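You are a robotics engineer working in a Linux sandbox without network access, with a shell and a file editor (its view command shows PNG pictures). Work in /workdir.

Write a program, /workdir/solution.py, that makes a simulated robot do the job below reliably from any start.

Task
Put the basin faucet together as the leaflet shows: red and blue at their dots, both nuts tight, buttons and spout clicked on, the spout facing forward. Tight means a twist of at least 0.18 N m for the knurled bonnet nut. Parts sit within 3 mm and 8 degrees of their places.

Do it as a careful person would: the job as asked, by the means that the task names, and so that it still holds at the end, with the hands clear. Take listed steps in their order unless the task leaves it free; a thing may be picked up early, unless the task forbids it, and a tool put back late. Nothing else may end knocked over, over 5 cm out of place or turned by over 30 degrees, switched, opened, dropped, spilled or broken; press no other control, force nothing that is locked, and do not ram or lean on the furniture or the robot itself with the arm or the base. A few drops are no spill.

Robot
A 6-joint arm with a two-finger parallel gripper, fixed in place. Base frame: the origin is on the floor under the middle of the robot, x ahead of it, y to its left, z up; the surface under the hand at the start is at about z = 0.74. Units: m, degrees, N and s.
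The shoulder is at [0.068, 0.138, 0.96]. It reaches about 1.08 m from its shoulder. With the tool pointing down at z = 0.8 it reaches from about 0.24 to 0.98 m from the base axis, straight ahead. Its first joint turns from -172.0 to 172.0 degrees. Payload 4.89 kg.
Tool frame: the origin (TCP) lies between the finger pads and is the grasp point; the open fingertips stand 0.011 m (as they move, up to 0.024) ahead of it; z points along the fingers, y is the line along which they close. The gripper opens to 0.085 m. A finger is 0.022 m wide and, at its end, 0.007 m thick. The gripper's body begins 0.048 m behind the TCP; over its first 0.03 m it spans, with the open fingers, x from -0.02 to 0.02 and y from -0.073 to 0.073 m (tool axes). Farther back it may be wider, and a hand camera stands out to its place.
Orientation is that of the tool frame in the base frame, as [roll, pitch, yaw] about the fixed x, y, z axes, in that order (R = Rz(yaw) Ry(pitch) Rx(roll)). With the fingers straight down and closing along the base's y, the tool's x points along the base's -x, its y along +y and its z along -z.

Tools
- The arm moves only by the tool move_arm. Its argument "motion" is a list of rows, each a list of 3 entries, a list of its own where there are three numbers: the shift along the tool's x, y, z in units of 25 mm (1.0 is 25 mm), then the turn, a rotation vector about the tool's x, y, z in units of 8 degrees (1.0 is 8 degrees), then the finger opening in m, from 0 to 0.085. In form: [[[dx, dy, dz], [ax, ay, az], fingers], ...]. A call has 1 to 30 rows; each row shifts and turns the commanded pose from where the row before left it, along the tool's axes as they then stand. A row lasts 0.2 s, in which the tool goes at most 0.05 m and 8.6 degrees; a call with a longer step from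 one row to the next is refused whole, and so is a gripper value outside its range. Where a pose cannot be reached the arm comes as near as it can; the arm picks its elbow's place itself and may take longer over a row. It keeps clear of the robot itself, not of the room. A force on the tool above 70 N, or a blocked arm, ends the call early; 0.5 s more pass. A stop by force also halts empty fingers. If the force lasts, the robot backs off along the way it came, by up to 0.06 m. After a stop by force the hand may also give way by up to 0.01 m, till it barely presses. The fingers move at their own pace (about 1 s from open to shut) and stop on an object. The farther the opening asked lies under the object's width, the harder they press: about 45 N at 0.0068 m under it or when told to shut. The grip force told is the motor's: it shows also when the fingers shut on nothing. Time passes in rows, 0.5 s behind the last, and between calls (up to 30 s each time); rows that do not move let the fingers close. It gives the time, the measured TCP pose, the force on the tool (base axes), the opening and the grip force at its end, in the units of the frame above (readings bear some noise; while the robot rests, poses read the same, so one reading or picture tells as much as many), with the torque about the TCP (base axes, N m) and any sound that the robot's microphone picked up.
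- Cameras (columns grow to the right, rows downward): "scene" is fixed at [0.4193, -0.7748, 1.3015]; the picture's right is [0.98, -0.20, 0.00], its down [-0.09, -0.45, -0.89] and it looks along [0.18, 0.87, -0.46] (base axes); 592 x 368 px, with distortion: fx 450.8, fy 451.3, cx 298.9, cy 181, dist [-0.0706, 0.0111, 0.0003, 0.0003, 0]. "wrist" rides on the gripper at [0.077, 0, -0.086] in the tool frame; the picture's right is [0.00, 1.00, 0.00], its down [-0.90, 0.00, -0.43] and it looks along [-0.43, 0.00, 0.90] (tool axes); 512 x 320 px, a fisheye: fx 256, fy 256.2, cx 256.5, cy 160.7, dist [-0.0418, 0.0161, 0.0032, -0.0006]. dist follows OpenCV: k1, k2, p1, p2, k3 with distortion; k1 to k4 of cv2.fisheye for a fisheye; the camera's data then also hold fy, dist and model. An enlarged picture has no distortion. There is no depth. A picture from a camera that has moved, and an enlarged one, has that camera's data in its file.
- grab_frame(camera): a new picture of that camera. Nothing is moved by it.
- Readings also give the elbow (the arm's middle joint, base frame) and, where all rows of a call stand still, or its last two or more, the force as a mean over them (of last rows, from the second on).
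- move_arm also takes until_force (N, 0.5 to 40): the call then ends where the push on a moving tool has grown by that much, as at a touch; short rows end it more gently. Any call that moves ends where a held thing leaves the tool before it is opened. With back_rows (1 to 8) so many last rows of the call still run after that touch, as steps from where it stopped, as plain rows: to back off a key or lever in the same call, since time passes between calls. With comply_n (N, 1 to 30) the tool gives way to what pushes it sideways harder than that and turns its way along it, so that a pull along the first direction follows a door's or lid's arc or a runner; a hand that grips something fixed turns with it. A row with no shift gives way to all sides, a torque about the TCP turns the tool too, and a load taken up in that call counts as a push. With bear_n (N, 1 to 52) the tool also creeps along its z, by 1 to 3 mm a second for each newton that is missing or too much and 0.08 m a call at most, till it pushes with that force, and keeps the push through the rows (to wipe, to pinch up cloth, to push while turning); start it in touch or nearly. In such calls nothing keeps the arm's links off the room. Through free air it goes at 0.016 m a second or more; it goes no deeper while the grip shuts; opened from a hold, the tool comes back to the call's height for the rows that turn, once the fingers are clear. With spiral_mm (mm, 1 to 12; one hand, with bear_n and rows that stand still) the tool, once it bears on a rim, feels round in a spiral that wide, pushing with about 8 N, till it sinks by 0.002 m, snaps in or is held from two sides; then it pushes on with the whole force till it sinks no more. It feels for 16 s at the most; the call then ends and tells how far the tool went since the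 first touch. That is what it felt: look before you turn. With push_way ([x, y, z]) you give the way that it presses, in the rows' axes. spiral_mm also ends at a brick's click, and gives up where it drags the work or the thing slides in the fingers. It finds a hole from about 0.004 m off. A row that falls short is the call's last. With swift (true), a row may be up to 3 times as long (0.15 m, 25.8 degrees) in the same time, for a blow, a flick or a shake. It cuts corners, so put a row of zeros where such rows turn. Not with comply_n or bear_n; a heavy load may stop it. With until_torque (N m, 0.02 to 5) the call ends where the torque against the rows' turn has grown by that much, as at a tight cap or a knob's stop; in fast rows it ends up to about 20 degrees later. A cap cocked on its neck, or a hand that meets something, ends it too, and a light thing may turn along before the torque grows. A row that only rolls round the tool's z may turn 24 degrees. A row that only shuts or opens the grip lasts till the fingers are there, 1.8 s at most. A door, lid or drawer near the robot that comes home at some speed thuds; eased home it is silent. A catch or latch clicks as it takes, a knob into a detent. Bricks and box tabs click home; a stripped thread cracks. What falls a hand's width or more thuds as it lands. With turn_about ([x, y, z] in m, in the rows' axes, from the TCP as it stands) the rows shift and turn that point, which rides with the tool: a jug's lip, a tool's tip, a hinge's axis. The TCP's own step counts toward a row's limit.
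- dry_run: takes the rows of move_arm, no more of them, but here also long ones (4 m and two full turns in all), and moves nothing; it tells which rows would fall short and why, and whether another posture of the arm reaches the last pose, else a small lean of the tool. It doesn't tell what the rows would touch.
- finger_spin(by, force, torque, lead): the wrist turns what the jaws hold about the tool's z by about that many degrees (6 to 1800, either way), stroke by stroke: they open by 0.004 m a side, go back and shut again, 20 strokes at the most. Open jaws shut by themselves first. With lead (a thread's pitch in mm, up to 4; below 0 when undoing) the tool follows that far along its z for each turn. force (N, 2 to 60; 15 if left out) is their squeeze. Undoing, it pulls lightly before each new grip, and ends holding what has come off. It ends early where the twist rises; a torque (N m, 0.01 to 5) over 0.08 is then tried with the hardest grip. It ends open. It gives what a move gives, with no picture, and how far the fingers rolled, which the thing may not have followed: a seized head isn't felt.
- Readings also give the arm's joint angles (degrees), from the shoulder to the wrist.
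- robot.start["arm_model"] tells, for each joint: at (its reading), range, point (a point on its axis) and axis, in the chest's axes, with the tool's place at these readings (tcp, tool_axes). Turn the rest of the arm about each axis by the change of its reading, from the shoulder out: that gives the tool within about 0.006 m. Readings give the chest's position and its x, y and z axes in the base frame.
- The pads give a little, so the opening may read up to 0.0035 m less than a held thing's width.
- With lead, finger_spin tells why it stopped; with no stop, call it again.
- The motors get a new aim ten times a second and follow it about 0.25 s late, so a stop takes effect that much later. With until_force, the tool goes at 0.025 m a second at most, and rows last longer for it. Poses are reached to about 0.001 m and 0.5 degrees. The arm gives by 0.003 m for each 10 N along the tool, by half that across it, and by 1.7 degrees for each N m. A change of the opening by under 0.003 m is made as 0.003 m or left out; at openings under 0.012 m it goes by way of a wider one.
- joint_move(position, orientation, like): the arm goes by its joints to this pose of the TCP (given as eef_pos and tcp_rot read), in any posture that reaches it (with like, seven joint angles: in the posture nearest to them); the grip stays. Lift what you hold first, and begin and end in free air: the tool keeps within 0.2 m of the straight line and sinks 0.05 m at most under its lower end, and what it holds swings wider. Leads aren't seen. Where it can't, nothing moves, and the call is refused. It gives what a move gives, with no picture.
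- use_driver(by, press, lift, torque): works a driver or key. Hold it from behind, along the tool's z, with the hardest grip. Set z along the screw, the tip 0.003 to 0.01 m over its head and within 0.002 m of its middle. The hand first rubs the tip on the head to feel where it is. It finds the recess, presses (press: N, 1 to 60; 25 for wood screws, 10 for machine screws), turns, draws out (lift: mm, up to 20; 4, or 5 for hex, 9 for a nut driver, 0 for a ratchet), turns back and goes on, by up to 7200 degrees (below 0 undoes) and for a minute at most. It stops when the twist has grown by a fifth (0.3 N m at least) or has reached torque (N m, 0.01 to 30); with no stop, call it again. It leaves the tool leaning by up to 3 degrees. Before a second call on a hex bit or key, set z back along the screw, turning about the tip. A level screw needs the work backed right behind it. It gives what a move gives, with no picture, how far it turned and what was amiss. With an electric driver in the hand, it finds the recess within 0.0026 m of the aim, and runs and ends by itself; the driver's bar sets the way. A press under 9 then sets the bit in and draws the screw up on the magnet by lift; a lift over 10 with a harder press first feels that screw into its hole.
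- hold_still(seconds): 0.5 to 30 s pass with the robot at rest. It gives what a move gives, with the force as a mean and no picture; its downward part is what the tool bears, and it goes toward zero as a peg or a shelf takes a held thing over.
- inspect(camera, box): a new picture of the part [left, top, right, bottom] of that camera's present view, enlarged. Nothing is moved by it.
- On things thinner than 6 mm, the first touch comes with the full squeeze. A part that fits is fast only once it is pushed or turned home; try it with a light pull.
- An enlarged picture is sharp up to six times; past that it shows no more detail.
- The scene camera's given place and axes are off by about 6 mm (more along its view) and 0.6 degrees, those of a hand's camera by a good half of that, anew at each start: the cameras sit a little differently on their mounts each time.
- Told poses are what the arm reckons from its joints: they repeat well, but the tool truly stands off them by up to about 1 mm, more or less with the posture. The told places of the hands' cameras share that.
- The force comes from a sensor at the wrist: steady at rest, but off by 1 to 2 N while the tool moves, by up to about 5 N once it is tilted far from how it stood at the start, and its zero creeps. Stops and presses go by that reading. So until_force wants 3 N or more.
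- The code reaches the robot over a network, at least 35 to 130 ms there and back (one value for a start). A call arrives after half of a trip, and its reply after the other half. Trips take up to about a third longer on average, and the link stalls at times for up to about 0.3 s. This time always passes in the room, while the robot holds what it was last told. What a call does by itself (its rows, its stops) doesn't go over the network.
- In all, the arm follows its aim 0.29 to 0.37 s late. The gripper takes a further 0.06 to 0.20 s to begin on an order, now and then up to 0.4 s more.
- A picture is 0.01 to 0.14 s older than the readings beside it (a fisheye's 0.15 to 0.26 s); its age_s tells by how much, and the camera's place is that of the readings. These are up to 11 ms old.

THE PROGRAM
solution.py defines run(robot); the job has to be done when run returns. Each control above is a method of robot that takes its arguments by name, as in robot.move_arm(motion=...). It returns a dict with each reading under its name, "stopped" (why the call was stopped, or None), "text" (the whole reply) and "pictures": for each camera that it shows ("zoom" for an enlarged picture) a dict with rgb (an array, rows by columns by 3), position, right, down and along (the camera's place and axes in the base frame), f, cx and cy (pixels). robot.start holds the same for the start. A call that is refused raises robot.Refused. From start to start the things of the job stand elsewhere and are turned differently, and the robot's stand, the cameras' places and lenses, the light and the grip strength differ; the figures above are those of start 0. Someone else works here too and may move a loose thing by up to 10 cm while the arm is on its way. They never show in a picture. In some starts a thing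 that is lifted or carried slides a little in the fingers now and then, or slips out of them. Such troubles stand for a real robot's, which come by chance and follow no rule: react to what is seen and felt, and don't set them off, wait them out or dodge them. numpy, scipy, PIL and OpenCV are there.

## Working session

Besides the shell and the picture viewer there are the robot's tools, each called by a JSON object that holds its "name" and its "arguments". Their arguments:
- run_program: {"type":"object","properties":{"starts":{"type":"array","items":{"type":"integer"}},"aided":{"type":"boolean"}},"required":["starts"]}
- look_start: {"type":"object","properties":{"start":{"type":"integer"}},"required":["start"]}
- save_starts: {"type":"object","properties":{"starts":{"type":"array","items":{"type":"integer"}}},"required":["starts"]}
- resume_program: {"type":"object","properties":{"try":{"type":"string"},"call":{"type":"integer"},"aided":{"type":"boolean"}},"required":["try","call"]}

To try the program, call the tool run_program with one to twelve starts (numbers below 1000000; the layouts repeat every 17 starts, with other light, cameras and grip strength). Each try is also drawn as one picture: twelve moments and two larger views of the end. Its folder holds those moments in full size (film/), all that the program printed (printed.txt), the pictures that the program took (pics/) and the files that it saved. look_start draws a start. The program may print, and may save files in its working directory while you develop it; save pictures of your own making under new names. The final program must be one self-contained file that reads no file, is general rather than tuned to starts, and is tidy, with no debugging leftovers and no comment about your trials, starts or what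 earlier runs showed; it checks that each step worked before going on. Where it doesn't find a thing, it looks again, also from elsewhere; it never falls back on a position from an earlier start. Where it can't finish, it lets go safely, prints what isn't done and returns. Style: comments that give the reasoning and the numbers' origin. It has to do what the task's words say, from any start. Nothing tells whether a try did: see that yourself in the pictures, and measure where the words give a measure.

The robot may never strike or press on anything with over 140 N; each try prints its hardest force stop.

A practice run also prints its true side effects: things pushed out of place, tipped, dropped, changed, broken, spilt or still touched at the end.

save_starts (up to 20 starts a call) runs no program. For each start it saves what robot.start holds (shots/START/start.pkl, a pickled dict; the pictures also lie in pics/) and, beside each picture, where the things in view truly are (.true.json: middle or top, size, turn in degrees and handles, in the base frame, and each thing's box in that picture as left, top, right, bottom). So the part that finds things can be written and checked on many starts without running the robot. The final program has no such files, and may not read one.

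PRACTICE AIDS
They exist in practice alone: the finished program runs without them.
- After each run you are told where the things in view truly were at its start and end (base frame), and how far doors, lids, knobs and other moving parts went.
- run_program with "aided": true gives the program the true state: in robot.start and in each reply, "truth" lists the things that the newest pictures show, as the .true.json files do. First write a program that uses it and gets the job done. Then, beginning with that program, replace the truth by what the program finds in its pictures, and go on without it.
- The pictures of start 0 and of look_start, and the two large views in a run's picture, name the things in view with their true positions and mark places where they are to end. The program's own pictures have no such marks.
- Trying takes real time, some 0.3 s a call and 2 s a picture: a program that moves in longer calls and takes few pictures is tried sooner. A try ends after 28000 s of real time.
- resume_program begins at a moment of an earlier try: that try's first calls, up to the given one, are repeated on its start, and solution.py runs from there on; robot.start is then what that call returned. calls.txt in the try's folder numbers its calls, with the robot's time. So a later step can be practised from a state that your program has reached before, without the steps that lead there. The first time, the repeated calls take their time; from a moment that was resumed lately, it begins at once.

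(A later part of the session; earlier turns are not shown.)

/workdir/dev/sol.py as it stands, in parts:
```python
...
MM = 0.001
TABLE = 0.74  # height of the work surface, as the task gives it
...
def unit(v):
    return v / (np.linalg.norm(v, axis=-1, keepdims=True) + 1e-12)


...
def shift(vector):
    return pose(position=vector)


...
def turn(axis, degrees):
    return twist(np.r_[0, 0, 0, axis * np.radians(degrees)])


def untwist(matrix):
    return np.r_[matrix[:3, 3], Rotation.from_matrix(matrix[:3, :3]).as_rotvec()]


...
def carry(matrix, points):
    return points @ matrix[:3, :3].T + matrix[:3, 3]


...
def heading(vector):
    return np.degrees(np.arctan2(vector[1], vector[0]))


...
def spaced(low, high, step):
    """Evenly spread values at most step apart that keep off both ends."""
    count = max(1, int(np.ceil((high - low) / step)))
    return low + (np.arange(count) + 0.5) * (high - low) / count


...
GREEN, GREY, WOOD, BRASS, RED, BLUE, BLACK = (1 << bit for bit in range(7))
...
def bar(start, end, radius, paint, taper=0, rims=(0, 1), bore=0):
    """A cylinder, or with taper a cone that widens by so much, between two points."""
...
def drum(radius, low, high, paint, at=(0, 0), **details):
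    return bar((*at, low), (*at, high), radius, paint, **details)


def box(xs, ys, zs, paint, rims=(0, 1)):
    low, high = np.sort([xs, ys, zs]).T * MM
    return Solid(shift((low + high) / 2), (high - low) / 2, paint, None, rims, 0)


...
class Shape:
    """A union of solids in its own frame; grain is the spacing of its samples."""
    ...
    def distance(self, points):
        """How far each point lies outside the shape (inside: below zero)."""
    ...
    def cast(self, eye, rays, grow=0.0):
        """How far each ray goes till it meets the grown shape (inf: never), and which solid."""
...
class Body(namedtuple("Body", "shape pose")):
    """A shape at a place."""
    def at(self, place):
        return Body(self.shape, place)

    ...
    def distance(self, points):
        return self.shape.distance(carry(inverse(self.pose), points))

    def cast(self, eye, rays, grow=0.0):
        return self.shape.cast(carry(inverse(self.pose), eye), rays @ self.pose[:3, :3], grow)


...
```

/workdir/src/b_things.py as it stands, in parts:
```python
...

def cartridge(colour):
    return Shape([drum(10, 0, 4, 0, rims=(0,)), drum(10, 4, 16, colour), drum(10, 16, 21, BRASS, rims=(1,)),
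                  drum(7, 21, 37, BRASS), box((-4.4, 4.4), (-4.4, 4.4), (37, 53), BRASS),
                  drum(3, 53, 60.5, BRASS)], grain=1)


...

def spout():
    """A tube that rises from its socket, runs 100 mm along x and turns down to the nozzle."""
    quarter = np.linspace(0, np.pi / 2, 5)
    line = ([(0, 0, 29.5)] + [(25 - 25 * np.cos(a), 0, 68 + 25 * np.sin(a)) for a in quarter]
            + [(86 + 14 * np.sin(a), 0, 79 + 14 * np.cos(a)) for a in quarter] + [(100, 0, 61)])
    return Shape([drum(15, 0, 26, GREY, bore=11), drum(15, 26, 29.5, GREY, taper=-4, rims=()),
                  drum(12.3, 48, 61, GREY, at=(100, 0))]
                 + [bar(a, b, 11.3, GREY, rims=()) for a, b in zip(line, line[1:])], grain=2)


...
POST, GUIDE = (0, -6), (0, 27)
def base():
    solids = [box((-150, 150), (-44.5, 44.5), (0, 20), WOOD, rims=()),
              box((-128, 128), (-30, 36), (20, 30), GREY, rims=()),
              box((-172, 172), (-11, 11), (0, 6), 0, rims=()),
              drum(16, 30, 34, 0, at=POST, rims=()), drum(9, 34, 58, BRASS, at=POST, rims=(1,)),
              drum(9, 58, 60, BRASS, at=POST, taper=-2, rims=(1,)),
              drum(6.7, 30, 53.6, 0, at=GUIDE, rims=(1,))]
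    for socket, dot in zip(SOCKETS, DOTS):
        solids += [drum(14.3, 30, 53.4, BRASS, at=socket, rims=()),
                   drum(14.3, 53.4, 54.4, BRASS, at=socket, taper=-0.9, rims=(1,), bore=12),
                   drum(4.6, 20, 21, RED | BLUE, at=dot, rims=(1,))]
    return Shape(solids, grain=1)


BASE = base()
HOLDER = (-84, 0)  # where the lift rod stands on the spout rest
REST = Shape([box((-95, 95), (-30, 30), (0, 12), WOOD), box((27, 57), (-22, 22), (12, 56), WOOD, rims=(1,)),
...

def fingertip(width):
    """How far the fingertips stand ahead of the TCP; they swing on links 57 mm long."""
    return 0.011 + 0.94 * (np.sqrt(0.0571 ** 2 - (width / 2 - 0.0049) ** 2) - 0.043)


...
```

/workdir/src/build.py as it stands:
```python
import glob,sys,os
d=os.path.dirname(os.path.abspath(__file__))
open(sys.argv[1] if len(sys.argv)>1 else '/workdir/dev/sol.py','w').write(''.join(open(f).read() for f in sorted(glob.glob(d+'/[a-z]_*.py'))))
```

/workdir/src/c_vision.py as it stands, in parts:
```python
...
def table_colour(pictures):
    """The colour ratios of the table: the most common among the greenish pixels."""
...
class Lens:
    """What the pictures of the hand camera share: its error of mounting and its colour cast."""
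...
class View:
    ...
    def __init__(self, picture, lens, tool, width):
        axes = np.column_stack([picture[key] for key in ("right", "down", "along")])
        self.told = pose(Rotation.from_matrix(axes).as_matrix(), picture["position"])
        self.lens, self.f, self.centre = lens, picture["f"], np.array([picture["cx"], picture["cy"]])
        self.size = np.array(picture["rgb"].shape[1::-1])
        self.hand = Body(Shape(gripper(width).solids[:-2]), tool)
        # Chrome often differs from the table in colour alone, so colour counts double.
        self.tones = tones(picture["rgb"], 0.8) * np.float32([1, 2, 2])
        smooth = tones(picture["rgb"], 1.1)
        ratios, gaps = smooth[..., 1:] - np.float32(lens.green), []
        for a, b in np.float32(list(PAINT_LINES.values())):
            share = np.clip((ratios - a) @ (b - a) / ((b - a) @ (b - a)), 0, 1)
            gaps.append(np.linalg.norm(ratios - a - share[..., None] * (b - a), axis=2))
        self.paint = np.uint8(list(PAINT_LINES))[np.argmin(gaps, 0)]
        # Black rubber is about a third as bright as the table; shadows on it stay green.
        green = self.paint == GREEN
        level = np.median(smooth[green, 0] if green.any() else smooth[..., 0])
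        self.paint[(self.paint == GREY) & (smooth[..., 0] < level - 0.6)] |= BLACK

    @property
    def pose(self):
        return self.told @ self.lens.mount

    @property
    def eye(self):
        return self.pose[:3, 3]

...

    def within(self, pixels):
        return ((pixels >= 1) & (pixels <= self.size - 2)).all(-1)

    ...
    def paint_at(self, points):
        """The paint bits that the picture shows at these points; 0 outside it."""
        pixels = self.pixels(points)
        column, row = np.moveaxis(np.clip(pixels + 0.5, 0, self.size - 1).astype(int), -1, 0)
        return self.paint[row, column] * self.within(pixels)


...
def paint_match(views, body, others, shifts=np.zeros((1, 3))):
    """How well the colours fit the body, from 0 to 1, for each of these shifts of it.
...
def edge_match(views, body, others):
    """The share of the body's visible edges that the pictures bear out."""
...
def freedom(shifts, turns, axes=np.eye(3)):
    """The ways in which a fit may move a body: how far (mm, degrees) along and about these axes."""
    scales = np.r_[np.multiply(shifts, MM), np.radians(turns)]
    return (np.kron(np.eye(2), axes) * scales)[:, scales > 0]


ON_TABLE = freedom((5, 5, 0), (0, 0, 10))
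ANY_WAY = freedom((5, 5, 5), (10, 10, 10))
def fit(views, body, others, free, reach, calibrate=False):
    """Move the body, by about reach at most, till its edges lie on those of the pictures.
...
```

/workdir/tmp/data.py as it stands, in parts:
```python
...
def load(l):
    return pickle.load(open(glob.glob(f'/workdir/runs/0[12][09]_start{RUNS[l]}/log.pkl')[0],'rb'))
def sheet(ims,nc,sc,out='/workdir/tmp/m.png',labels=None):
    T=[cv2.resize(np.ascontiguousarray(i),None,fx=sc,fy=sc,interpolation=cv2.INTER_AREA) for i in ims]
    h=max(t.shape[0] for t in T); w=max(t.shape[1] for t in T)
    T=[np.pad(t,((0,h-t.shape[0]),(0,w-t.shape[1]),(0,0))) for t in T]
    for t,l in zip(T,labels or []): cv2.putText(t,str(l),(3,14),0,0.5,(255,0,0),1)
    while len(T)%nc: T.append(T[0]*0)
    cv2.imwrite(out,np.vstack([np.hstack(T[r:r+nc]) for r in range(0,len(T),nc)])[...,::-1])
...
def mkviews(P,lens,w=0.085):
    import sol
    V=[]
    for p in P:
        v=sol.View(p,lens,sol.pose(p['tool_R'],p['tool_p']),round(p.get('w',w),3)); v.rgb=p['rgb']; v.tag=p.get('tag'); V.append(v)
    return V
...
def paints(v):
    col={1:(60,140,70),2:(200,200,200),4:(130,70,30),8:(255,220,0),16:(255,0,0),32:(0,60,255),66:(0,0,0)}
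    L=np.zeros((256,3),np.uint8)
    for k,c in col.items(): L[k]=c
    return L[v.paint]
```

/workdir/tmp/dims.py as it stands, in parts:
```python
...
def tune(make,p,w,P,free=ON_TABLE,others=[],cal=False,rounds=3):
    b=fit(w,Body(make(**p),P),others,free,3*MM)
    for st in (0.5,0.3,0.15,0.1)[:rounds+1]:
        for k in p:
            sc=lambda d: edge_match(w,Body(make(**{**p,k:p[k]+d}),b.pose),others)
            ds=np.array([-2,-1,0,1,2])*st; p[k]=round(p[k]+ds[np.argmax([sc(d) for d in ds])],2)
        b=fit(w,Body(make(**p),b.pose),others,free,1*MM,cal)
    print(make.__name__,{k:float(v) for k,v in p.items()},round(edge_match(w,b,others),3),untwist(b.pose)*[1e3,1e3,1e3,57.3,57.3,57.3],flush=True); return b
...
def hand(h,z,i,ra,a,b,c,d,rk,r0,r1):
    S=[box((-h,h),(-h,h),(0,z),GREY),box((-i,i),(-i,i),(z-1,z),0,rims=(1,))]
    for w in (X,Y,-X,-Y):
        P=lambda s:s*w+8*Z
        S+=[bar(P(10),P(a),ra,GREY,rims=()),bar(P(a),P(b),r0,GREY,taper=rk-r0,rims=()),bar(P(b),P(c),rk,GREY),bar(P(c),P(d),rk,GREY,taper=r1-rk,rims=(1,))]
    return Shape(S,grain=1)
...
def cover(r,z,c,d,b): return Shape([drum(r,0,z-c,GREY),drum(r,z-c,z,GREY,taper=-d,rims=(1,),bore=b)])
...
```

View /workdir/tmp/m.png

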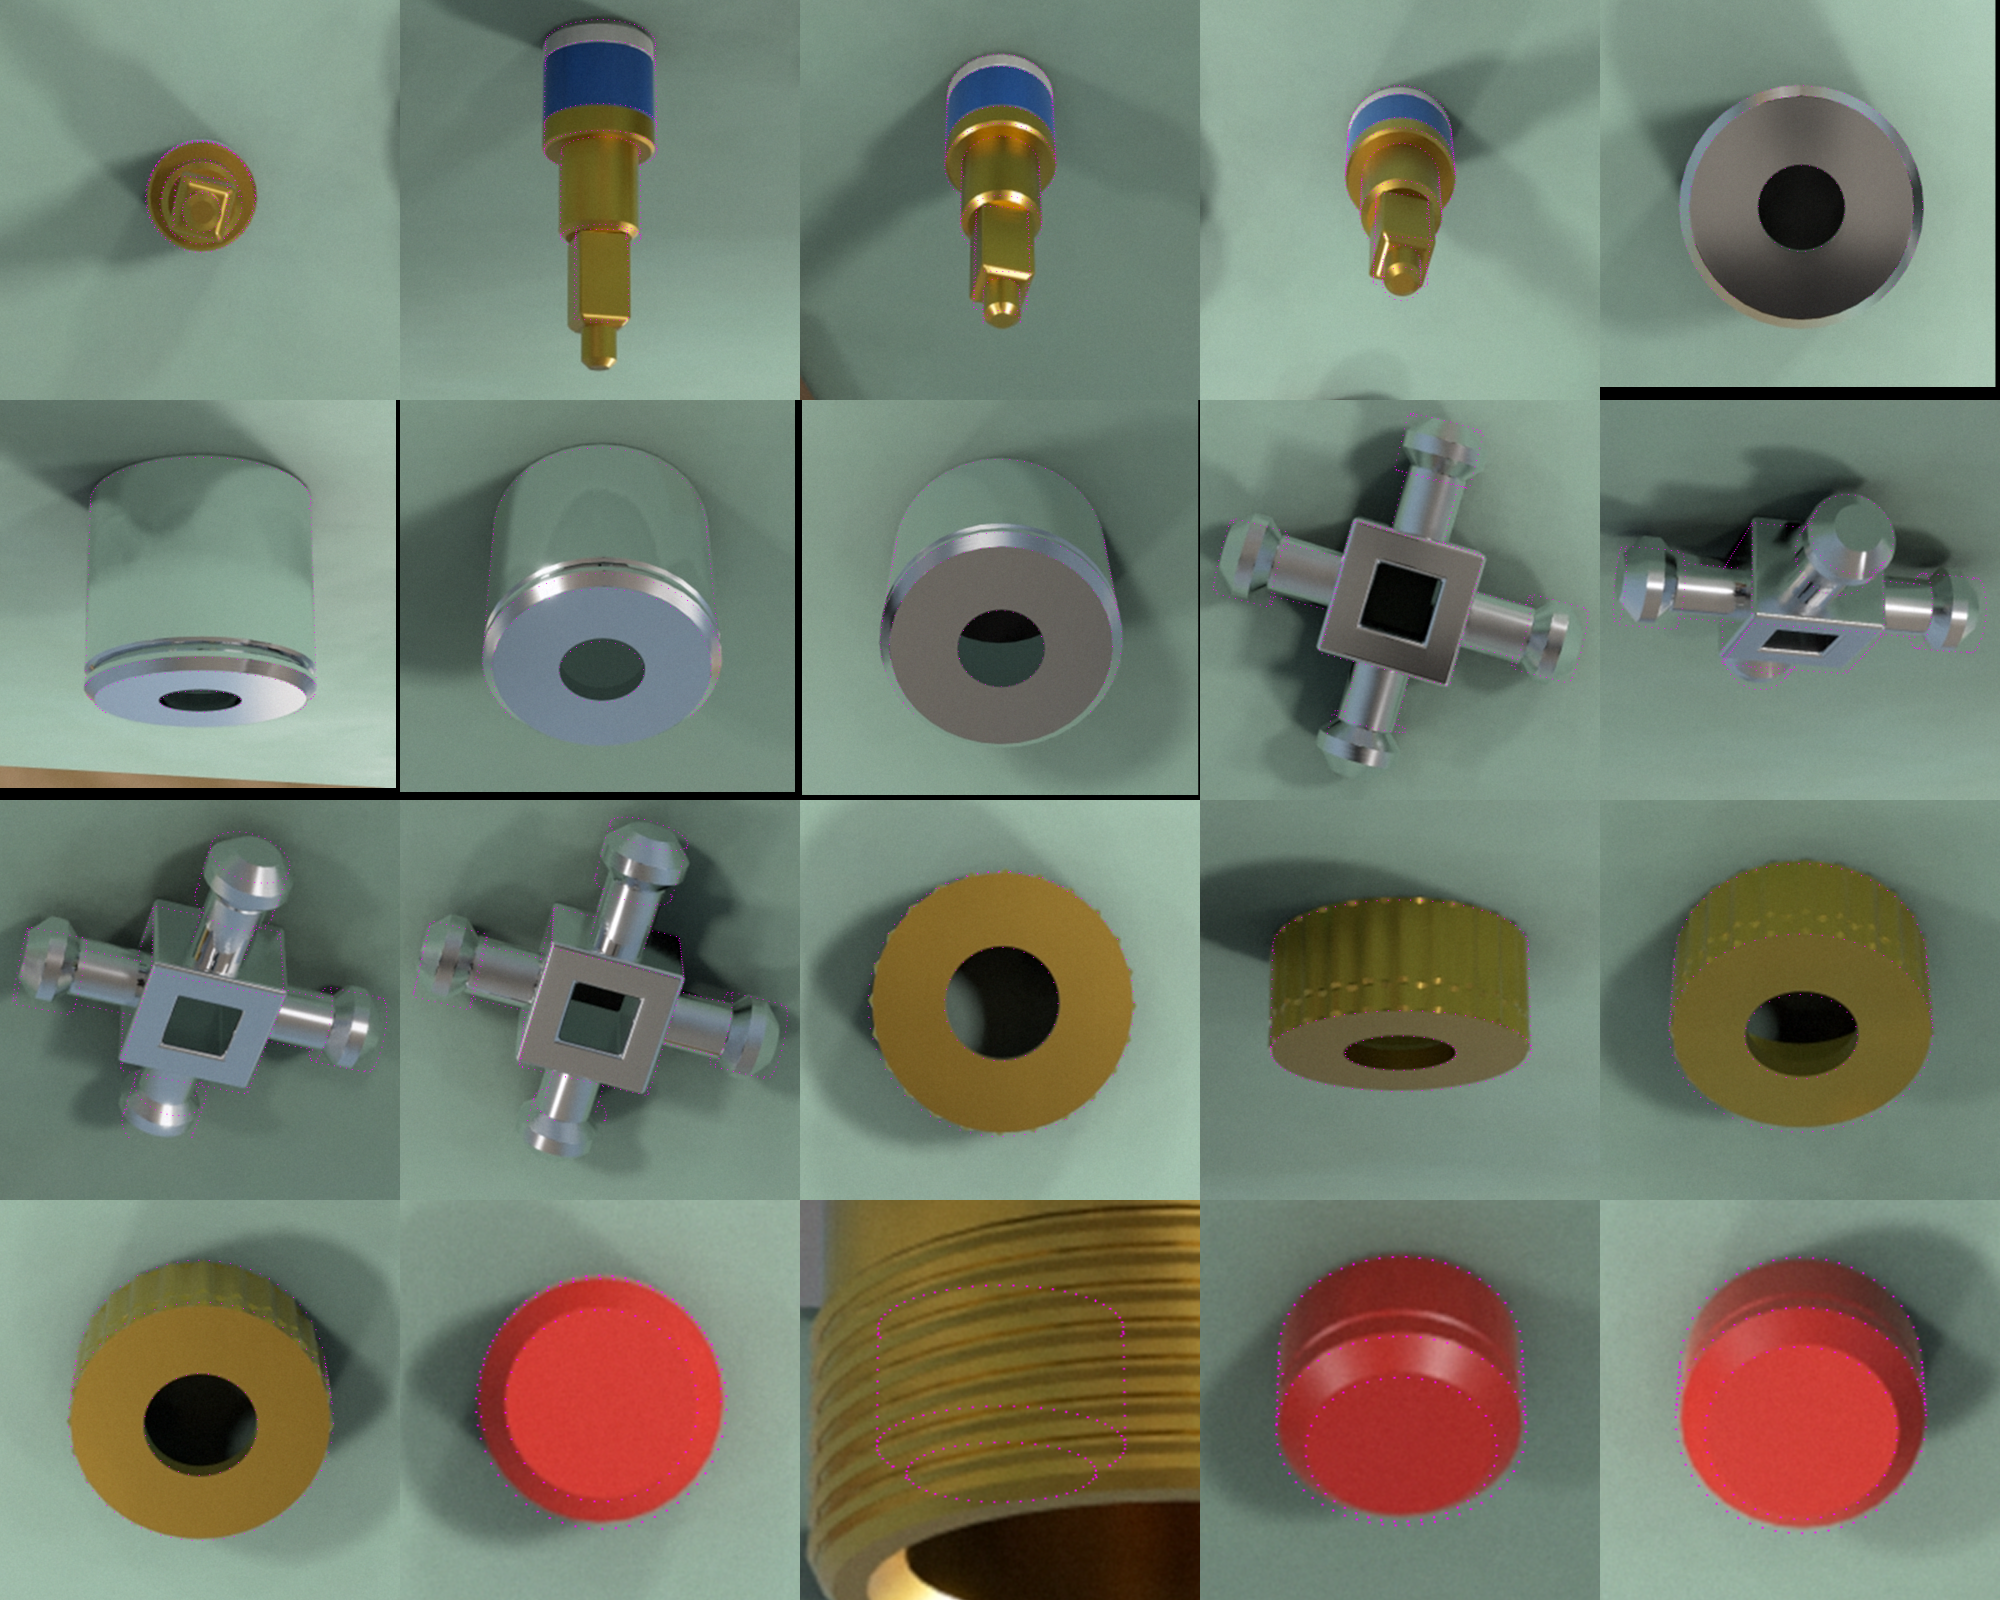

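```bash
cd /workdir/tmp; sed -i 's/sc=lambda d: edge_match(w,Body(make(\*\*{\*\*p,k:p\[k\]+d}),b.pose),others)/sc=lambda d: -1 if abs(p[k]+d-p0[k])>max(0.61,min(2.5,0.06*abs(p0[k]))) else edge_match(w,Body(make(**{**p,k:p[k]+d}),b.pose),others)/; s/^    b=fit(w,Body(make(\*\*p),P),others,free,3\*MM)/    p0=dict(p); b=fit(w,Body(make(**p),P),others,free,3*MM)/' dims.py; python3 dims.py 2>&1 | tail -12
```

```text
cart {'r': 9.9, 'z1': 4.35, 'z2': 16.25, 'z3': 21.2, 'c': 0.6, 'r2': 7.0, 'z4': 37.15, 'c2': 1.35, 'h': 4.4, 'z5': 52.15, 'r3': 2.9, 'z6': 59.95} 0.737 [ 412.81  583.68  740.     -0.     -0.   -139.13]
hand {'h': 10.35, 'z': 15.05, 'i': 5.05, 'ra': 3.6, 'a': 20.3, 'b': 23.0, 'c': 25.5, 'd': 28.5, 'rk': 5.5, 'r0': 3.4, 'r1': 2.5} 0.571 [394.76 729.99 740.     0.     0.   -44.57]
butt {'r': 9.0, 'z': 10.7, 'c': 2.25, 'd': 2.0} 0.834 [462.69 531.62 740.     0.     0.     0.  ]
cover {'r': 21.95, 'z': 40.2, 'c': 2.05, 'd': 2.05, 'b': 7.7} 0.707 [166.48 561.78 740.     0.     0.     0.  ]
nut {'r': 17.65, 'z': 15.35, 'b': 7.55} 0.795 [384.66 522.72 740.     0.     0.     0.  ]
rest {'l': 94.5, 'w': 29.8, 't': 11.35, 'x0': 27.85, 'x1': 57.0, 'y': 21.8, 'z': 55.05, 'hx': -83.4, 'hr': 8.15, 'hz': 31.85, 'px': -55.4, 'pr': 9.15, 'pz': 28.75} 0.693 [585.26 595.31 740.     0.     0.   -16.83]
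rod {'r': 2.25, 'a': 66.3, 'b': 67.0, 'c': 78.75, 'd': 81.2, 'k': 6.95, 'r0': 4.4, 'r1': 4.95} 0.667 [505.06 620.11 752.     0.39   0.38   0.  ]
```

```bash
cd /workdir/src; python3 - <<'E'
import re
s=open('b_things.py').read()
i=s.index('def cartridge'); j=s.index('def spout')
s=s[:i]+'''def bevelled(radius, low, high, bevel, paint, rims=(0, 1), **top):
    """A cylinder whose upper edge is cut off at 45 degrees."""
    return [drum(radius, low, high - bevel, paint, at=top.get("at", (0, 0)), rims=rims),
            drum(radius, high - bevel, high, paint, taper=-bevel, rims=(1,), **top)]


def cartridge(colour):
    return Shape([drum(9.9, 0, 4.3, 0, rims=(0,)), drum(9.9, 4.3, 16.2, colour),
                  drum(9.9, 16.2, 20.7, BRASS, rims=(1,)), *bevelled(7, 20.7, 37.1, 1.3, BRASS),
                  box((-4.4, 4.4), (-4.4, 4.4), (37.1, 52.3), BRASS), *bevelled(2.9, 52.3, 60, 1.5, BRASS)],
                 grain=1)


def handle():
    """A square hub with a square hole and four arms that end in knobs."""
    solids = [box((-10.3, 10.3), (-10.3, 10.3), (0, 15.4), GREY)._replace(bore=5.5 * MM),
              box((-5, 5), (-5, 5), (14, 15.4), 0, rims=(1,))]
    for way in (X, Y, -X, -Y):
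        a, b, c, d, e = (reach * way + 8 * Z for reach in (10, 20.3, 23, 25.5, 28.4))
        solids += [bar(a, b, 3.6, GREY, rims=()), bar(b, c, 3.4, GREY, taper=2.1, rims=()),
                   bar(c, d, 5.5, GREY), bar(d, e, 5.5, GREY, taper=-3, rims=(1,))]
    return Shape(solids, grain=1)


'''+s[j:]
s=s.replace('''drum(9, 34, 58, BRASS, at=POST, rims=(1,)),
              drum(9, 58, 60, BRASS, at=POST, taper=-2, rims=(1,)),''','''*bevelled(9, 34, 60, 2, BRASS, at=POST, rims=(1,)),''')
s=s.replace('''[drum(14.3, 30, 53.4, BRASS, at=socket, rims=()),
                   drum(14.3, 53.4, 54.4, BRASS, at=socket, taper=-0.9, rims=(1,), bore=12),''','''[*bevelled(14.3, 30, 54.4, 0.9, BRASS, at=socket, rims=(), bore=12),''')
i=s.index('HOLDER ='); j=s.index('def fingertip')
s=s[:i]+'''HOLDER = (-83.5, 0)  # where the lift rod stands on the spout rest
REST = Shape([box((-94.6, 94.6), (-29.8, 29.8), (0, 11.5), WOOD),
              box((27.8, 57), (-21.8, 21.8), (11.5, 55.2), WOOD, rims=(1,)),
              drum(8.1, 11.5, 32, GREY, at=HOLDER, rims=(1,)), drum(9.1, 11.5, 29.5, GREY, at=(-55.5, 0), rims=(1,))],
             grain=3)
CARTRIDGE = {colour: cartridge(colour) for colour in (RED, BLUE)}
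BUTTON = {colour: Shape(bevelled(9, 0, 10.8, 2.1, colour), grain=1) for colour in (RED, BLUE)}
NUT = Shape([drum(17.7, 0, 15.4, BRASS, bore=7.6)])
COVER = Shape(bevelled(21.9, 0, 40.2, 2, GREY, bore=7.7))
HANDLE = handle()
SEAL = Shape([drum(15.5, 0, 8, BLACK, bore=9.5)], grain=1)
SPOUT = spout()
ROD = Shape([drum(2.3, 0, 67, GREY, rims=(0,)), *bevelled(6.9, 67, 81.3, 2.2, GREY)], grain=1)


'''+s[j:]
open('b_things.py','w').write(s)
s=open('c_vision.py').read()
s=s.replace('''        self.paint[(self.paint == GREY) & (smooth[..., 0] < level - 0.6)] |= BLACK
''','''        self.paint[(self.paint == GREY) & (smooth[..., 0] < level - 0.6)] |= BLACK
        coarse = np.stack(np.meshgrid(*(spaced(0, size, 6) for size in self.size)), -1)
        depth = self.hand.cast(self.eye, self.rays(coarse.reshape(-1, 2)), 1.5 * MM)[0]
        hidden = np.uint8(np.isfinite(depth)).reshape(coarse.shape[:2])
        self.paint[cv2.resize(hidden, self.size, interpolation=cv2.INTER_NEAREST) > 0] = 0
''')
s=s.replace('''    def within(self, pixels):''','''    def rays(self, pixels):
        return unit(np.c_[(pixels - self.centre) / self.f, np.ones(len(pixels))]) @ self.pose[:3, :3].T

    def within(self, pixels):''')
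s=s.replace("at these points; 0 outside it.","at these points; 0 outside it or behind the hand.")
open('c_vision.py','w').write(s)
E
cat > d_search.py <<'E'


# ------------------------------------------------------------ finding things

CELL = 4 * MM  # the maps of the table have cells this wide


def square(centre, reach, step=CELL):
    """A level grid of points round a centre, as rows by columns by 3."""
    ticks = np.arange(-round(reach / step), round(reach / step) + 1) * step
    return centre + np.stack(np.meshgrid(ticks, ticks, [0]), -1)[:, :, 0]


def disc(diameter):
    cells = int(diameter / CELL) | 1
    return cv2.getStructuringElement(cv2.MORPH_ELLIPSE, (cells, cells))


def paint_share(views, points, paint):
    """For each point, the share of the views that show this paint there."""
    seen = np.array([view.paint_at(points) for view in views])
    return np.float32((seen & paint > 0).sum(0) / ((seen > 0).sum(0) + 0.5))


def footprint(bodies, grid, margin):
    """Which cells of a grid lie under the bodies, or within margin of that."""
    mask = np.zeros(grid.shape[:2], np.uint8)
    for body in bodies:
        for solid in body.shape.corners.reshape(-1, 8, 3):
            cells = (carry(body.pose, solid) - grid[0, 0])[:, :2] / CELL
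            cv2.fillConvexPoly(mask, cv2.convexHull(np.int32(cells.round())), 1)
    return cv2.dilate(mask, disc(2 * margin)) > 0


def peaks(score, grid, apart, count):
    """The best points of a map that lie so far apart, down to a quarter of the very best."""
    score, found = score.copy(), []
    least = max(score.max() / 4, 0.02)
    while len(found) < count and score.max() > least:
        found.append(grid[np.unravel_index(score.argmax(), score.shape)])
        score[np.linalg.norm(grid - found[-1], axis=-1) < apart] = 0
    return found


def patches(views, grid, paint, size, allowed, count):
    """Where patches of a paint, about size across, lie on the grid's level."""
    share = paint_share(views, grid, paint) * allowed
    inner, outer = (cv2.GaussianBlur(share, (0, 0), factor * size / CELL) for factor in (0.3, 1))
    return peaks((inner - outer) * allowed, grid, 0.8 * size, count)


def best_views(views, point, count=5):
    """The views that show a point, those that show it largest first."""
    showing = [view for view in views if view.paint_at(point)]
    return sorted(showing, key=lambda view: np.linalg.norm(point - view.eye) / view.f)[:count]


def best_shift(views, body, others, shifts):
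    """The body at the shift where the colours fit best, and how well they do."""
    scores = paint_match(views, body, others, shifts)
    # The top is flat where colour can't tell, so take the middle of it.
    top = shifts[scores > 0.99 * scores.max()].mean(0)
    return scores.max(), body.at(shift(top) @ body.pose)


def resting(shape, attitude, point, floor=TABLE):
    """The shape in that attitude with its middle over a point and its lowest spot on the floor."""
    middle, lowest = carry(attitude, shape.middle), carry(attitude, shape.skin)[:, 2].min()
    return Body(shape, shift([point[0] - middle[0], point[1] - middle[1], floor - lowest]) @ attitude)


def search(views, shape, spots, attitudes, reach, others):
    """Try the attitudes at each spot and up to reach from it; the results, best first."""
    shifts = square(np.zeros(3), reach, max(reach / 10, 1.5 * MM)).reshape(-1, 3)
    found = [best_shift(best_views(views, spot), resting(shape, attitude, spot), others, shifts)
             for spot in spots for attitude in attitudes]
    return sorted(found, key=lambda result: -result[0])


def yaws(span, step):
    return [turn(Z, degrees) for degrees in np.arange(0, span, step)]


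def quality(views, body, others):
    """How well the pictures bear a body out, by colours and edges together; 0 to 1."""
    return np.sqrt(paint_match(views, body, others)[0] * edge_match(views, body, others))


def best_fit(views, guesses, others, free, reach):
    """Fit each guess; the quality and the body of the best."""
    fitted = [fit(views, guess, others, free, reach) for guess in guesses]
    return max(((quality(views, body, others), body) for body in fitted), key=lambda result: result[0],
               default=(0, None))


def spout_guesses(views, centre, others, count=8):
    """Poses of the spout, which may lie any way up, in which its tube runs through grey streaks."""
    grid = square(np.r_[centre[:2], 0], 0.22)
    levels = TABLE + np.arange(0, 0.14, CELL)
    points = grid + levels[:, None, None, None] * Z
    grey, seen = np.zeros((2, *points.shape[:3]), np.float32)
    for view in views:
        # Grey areas much wider than the tube are the leaflet, the plate or a cover.
        size = int(0.034 * view.f / np.linalg.norm(centre - view.eye)) | 1
        thin = cv2.morphologyEx(np.uint8(view.paint & GREY > 0), cv2.MORPH_TOPHAT,
                                cv2.getStructuringElement(cv2.MORPH_ELLIPSE, (size, size)))
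        # The streak lies on the tube's upper side, some 5 mm over its axis.
        pixels = np.float32(view.pixels(points + 5 * MM * Z)).reshape(-1, grid.shape[1], 2)
        grey += cv2.remap(cv2.GaussianBlur(np.float32(thin), (0, 0), size / 8), pixels, None,
                          cv2.INTER_LINEAR).reshape(grey.shape)
        seen += view.paint_at(points) > 0
    volume = grey / (seen + 0.5)
    volume[levels < TABLE + 7 * MM] = 0
    for body in others:
        near = np.linalg.norm(points - body.middle(), axis=-1) < body.shape.radius
        volume[near] *= body.distance(points[near]) > 5 * MM if near.any() else 1
    axis = np.vstack([carry(s.frame, spaced(-s.half[2], s.half[2], 0.012)[:, None] * Z) for s in SPOUT.solids])
    pivot = axis[np.linalg.norm(axis - axis.mean(0), axis=1).argmin()]

    def score(rotations, places):
        cells = ((axis - pivot) @ rotations.swapaxes(-1, -2) + places[..., None, :] - points[0, 0, 0]) / CELL
        column, row, level = np.moveaxis(np.clip(cells + 0.5, 0, np.array(volume.shape[::-1]) - 1).astype(int), -1, 0)
        return volume[level, row, column].mean(-1)

    # Try many turns about the likeliest points, then let the best of them climb.
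    random = np.random.default_rng(0)
    turns = Rotation.random(4000, random).as_matrix()
    spots = peaks(volume, points, 0.012, 120)
    if not spots:
        return []
    best = np.array([np.argsort(-score(turns, spot))[:4] for spot in spots])
    rotations, places = turns[best.ravel()], np.repeat(spots, 4, axis=0)
    scores = score(rotations, places)
    for size in np.geomspace(1, 0.15, 150):
        nudges = random.normal(0, size, (len(places), 6))
        tried = Rotation.from_rotvec(0.15 * nudges[:, :3]).as_matrix() @ rotations, places + 5 * MM * nudges[:, 3:]
        new = score(*tried)
        better = new > scores
        rotations[better], places[better], scores[better] = tried[0][better], tried[1][better], new[better]
    guesses = []
    for index in np.argsort(-scores):
        place = pose(rotations[index], places[index]) @ shift(-pivot)
        if len(guesses) < count and all(abs(carry(place, axis) - carry(g.pose, axis)).max() > 0.012 for g in guesses):
            guesses.append(Body(SPOUT, place))
    return guesses
E
python3 build.py; cd ../tmp; cat > t2.py <<'E'
from data import *
from sol import *
import time
def truth(T,n): return [np.array(t['centre']) for t in T if n in t['name']]
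for l in map(int,sys.argv[1:]):
    P,T=load(l); P=P[1:]; t0=time.time()
    lens=Lens(table_colour(P[:10])); V=mkviews(P,lens); S=V[:10]; C=V[10:]
    grid=square(np.array([0.4,0.5,TABLE]),0.8)
    green=np.uint8(np.any([v.paint_at(grid)==GREEN for v in S],0)); g2=cv2.morphologyEx(green,cv2.MORPH_OPEN,disc(0.04))
    hull=cv2.fillConvexPoly(0*green,cv2.convexHull(cv2.findNonZero(g2)),1)>0
    wood=cv2.blur(paint_share(S,grid+0.02*Z,WOOD),(25,25))>0.1
    spots=patches(S,grid+0.05*Z,BRASS,0.022,hull&wood,6)
    R=search(S,BASE,spots,yaws(360,15),0.02,[]); b=R[0][1]; t1=time.time()
    R2=search(S,BASE,[b.middle()],[turn(Z,heading(b.pose[:3,0])+d) for d in range(-8,9,2)],0.006,[]); b=R2[0][1]
    b=fit(V,b,[],ON_TABLE,5*MM,True); b=fit(V,b,[],ON_TABLE,2*MM,True)
    print(l,'base',np.round([r[0] for r in R[:3]],2),round(R2[0][0],2),round(quality(S,b,[]),2),untwist(b.pose)[[0,1,5]]*[1e3,1e3,57.3],untwist(lens.mount)*1e3,round(t1-t0,1),round(time.time()-t1,1))
    t0=time.time(); O=[b]
    free=hull&~footprint(O,grid,0.01)
    R=search(S,REST,patches(S,grid+0.012*Z,WOOD,0.08,free,3),yaws(360,10),0.07,O)
    q,r=best_fit(V,[x[1] for x in R[:3]],O,ON_TABLE,8*MM); O.append(r)
    print('  rest',np.round([x[0] for x in R[:3]],2),round(q,2),[(r.middle()-c)[:2]*1e3 for c in truth(T,'rest')],round(time.time()-t0,1)); t0=time.time()
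    G=spout_guesses(C,r.middle()+0.5*(truth(T,'faucet')[0]-r.middle()),O); t1=time.time()
    F=[fit(C,g,O,ANY_WAY,6*MM) for g in G]; Qs=[quality(C,f,O) for f in F]; sp=F[np.argmax(Qs)]; O.append(sp)
    print('  spout',np.round(Qs,2),(sp.middle()-truth(T,'faucet')[0])*1e3,round(t1-t0,1),round(time.time()-t1,1)); t0=time.time()
    rod=fit(C,Body(ROD,r.pose@shift(np.r_[HOLDER,12]*MM)),O,freedom((2,2,0),(4,4,0)),4*MM); print('  rod',round(quality(C,rod,O),2),(rod.middle()-truth(T,'rod')[0])*1e3,end=' '); O.append(rod)
    for n,s,paint,h,size,A in (('cover',COVER,GREY,40,40,[np.eye(4)]),('nut',NUT,BRASS,12,36,[np.eye(4)]),('red valve',CARTRIDGE[RED],BRASS,30,16,[np.eye(4)]),('blue valve',CARTRIDGE[BLUE],BRASS,30,16,[np.eye(4)]),('red index',BUTTON[RED],RED,8,18,[np.eye(4)]),('blue index',BUTTON[BLUE],BLUE,8,18,[np.eye(4)]),('seal',SEAL,BLACK,6,30,[np.eye(4)]),('handle',HANDLE,GREY,12,40,yaws(90,15))):
        for k in range(2 if n in('cover','nut','handle') else 1):
            R=search(S,s,patches(S,grid+h*MM*Z,paint,size*MM,hull&~footprint(O,grid,0.005),10),A,0.012,O); x=R[0][1]; O.append(x)
            nxt=[y[0] for y in R if min(np.linalg.norm((y[1].middle()-c)[:2]) for c in truth(T,n))>0.03]+[0]
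            e=min(np.linalg.norm((x.middle()-c)[:2]) for c in truth(T,n))*1e3
            print(n[:7],f'{R[0][0]:.2f}/{nxt[0]:.2f} {e:.1f}'+('!!!' if e>5 else ''),end='; ')
    print(round(time.time()-t0,1),flush=True)
    pickle.dump((lens.mount,[o.pose for o in O]),open(f'w{l}.pkl','wb'))
E
export OMP_NUM_THREADS=1 OPENBLAS_NUM_THREADS=1; python3 t2.py 0 1 > o1.txt 2>&1 & python3 t2.py 5 12 > o2.txt 2>&1; wait; cat o1.txt o2.txt
```

```text
0 base [0.7  0.43 0.4 ] 0.87 0.69 [654.3  209.53 -78.54] [ 0.12 -2.93 -0.04 -5.87 -0.   -7.11] 21.5 1.7
  rest [0.88 0.86 0.81] 0.69 [array([ 0.27, -0.96])] 7.8
  spout [0.17 0.2  0.2  0.11 0.21 0.13 0.22 0.27] [200.26 -67.37 -30.67] 2.6 2.0
  rod 0.43 [-1.07  1.21 -0.35] cover 0.97/0.93 1.5; cover 0.97/0.93 2.5; nut 0.97/0.56 0.4; nut 0.96/0.56 0.2; red val 0.64/0.12 1.0; blue va 0.62/0.11 1.1; red ind 0.88/0.75 0.0; blue in 0.95/0.00 1.1; seal 0.81/0.81 563.7!!!; handle 0.95/0.84 1.0; handle 0.91/0.84 0.6; 9.8
1 base [0.73 0.73 0.47] 0.82 0.67 [553.82 604.44 -11.93] [-1.27  0.75  0.28  2.6  -0.82 -3.95] 21.7 1.7
  rest [0.85 0.83 0.82] 0.58 [array([-3.91,  3.43])] 6.7
  spout [0.25 0.23 0.33 0.2  0.53 0.23 0.3  0.28] [-1.24  5.74 -3.3 ] 2.3 1.9
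  rod 0.42 [-3.98  0.73 -0.35] cover 0.98/0.92 4.3; cover 0.98/0.92 5.3!!!; nut 0.96/0.53 6.4!!!; nut 0.96/0.53 4.2; red val 0.60/0.13 4.1; blue va 0.65/0.12 4.0; red ind 0.92/0.00 3.9; blue in 0.94/0.84 5.0; seal 0.73/0.73 922.6!!!; handle 0.94/0.78 3.8; handle 0.92/0.78 4.9; 9.0
5 base [0.61 0.58 0.4 ] 0.81 0.7 [745.51 234.86 -38.55] [-3.3  -2.09  4.91 -5.56 -0.16  2.93] 21.2 1.7
  rest [0.8  0.77 0.74] 0.66 [array([-0.6, -0.3])] 5.7
  spout [0.64 0.29 0.24 0.3  0.45 0.44 0.43 0.47] [-4.29  1.92 -3.81] 2.6 3.1
  rod 0.67 [-0.65 -0.93 -0.35] cover 0.96/0.95 2.2; cover 0.95/0.95 474.6!!!; nut 0.98/0.64 1.3; nut 0.97/0.64 0.6; red val 0.67/0.11 0.5; blue va 0.76/0.11 1.5; red ind 0.91/0.00 0.0; blue in 0.84/0.77 0.9; seal 0.77/0.77 719.3!!!; handle 0.94/0.74 1.0; handle 0.90/0.74 0.5; 9.3
12 base [0.52 0.52 0.43] 0.69 0.64 [429.05 532.53  -7.67] [-1.16  0.73 -8.53 -5.51  1.92 -1.36] 18.3 1.7
  rest [0.8  0.76 0.76] 0.61 [array([-0.24,  0.02])] 5.6
  spout [0.26 0.31 0.27 0.39 0.3  0.22 0.46 0.3 ] [ 12.16 236.92  23.19] 2.4 2.0
  rod 0.6 [-0.04  0.49 -0.35] cover 0.98/0.87 1.1; cover 0.93/0.87 1.5; nut 0.95/0.56 1.1; nut 0.95/0.56 0.3; red val 0.57/0.13 1.1; blue va 0.38/0.13 0.7; red ind 0.89/0.00 0.3; blue in 0.95/0.72 1.0; seal 0.47/0.45 3.2; handle 0.91/0.71 0.6; handle 0.90/0.71 2.4; 9.5
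```

```bash
cd /workdir/tmp; cat > t.py <<'E'
from data import *
from sol import *
ims=[]
for l in (0,12):
    P,T=load(l); P=P[1:]; lens=Lens(table_colour(P[:10])); V=mkviews(P[10:],lens)
    ims+=[v.rgb for v in V[:6]]+[paints(v) for v in V[:6]]
sheet(ims,6,0.62)
E
python3 t.py
```

```text
(no output)
```

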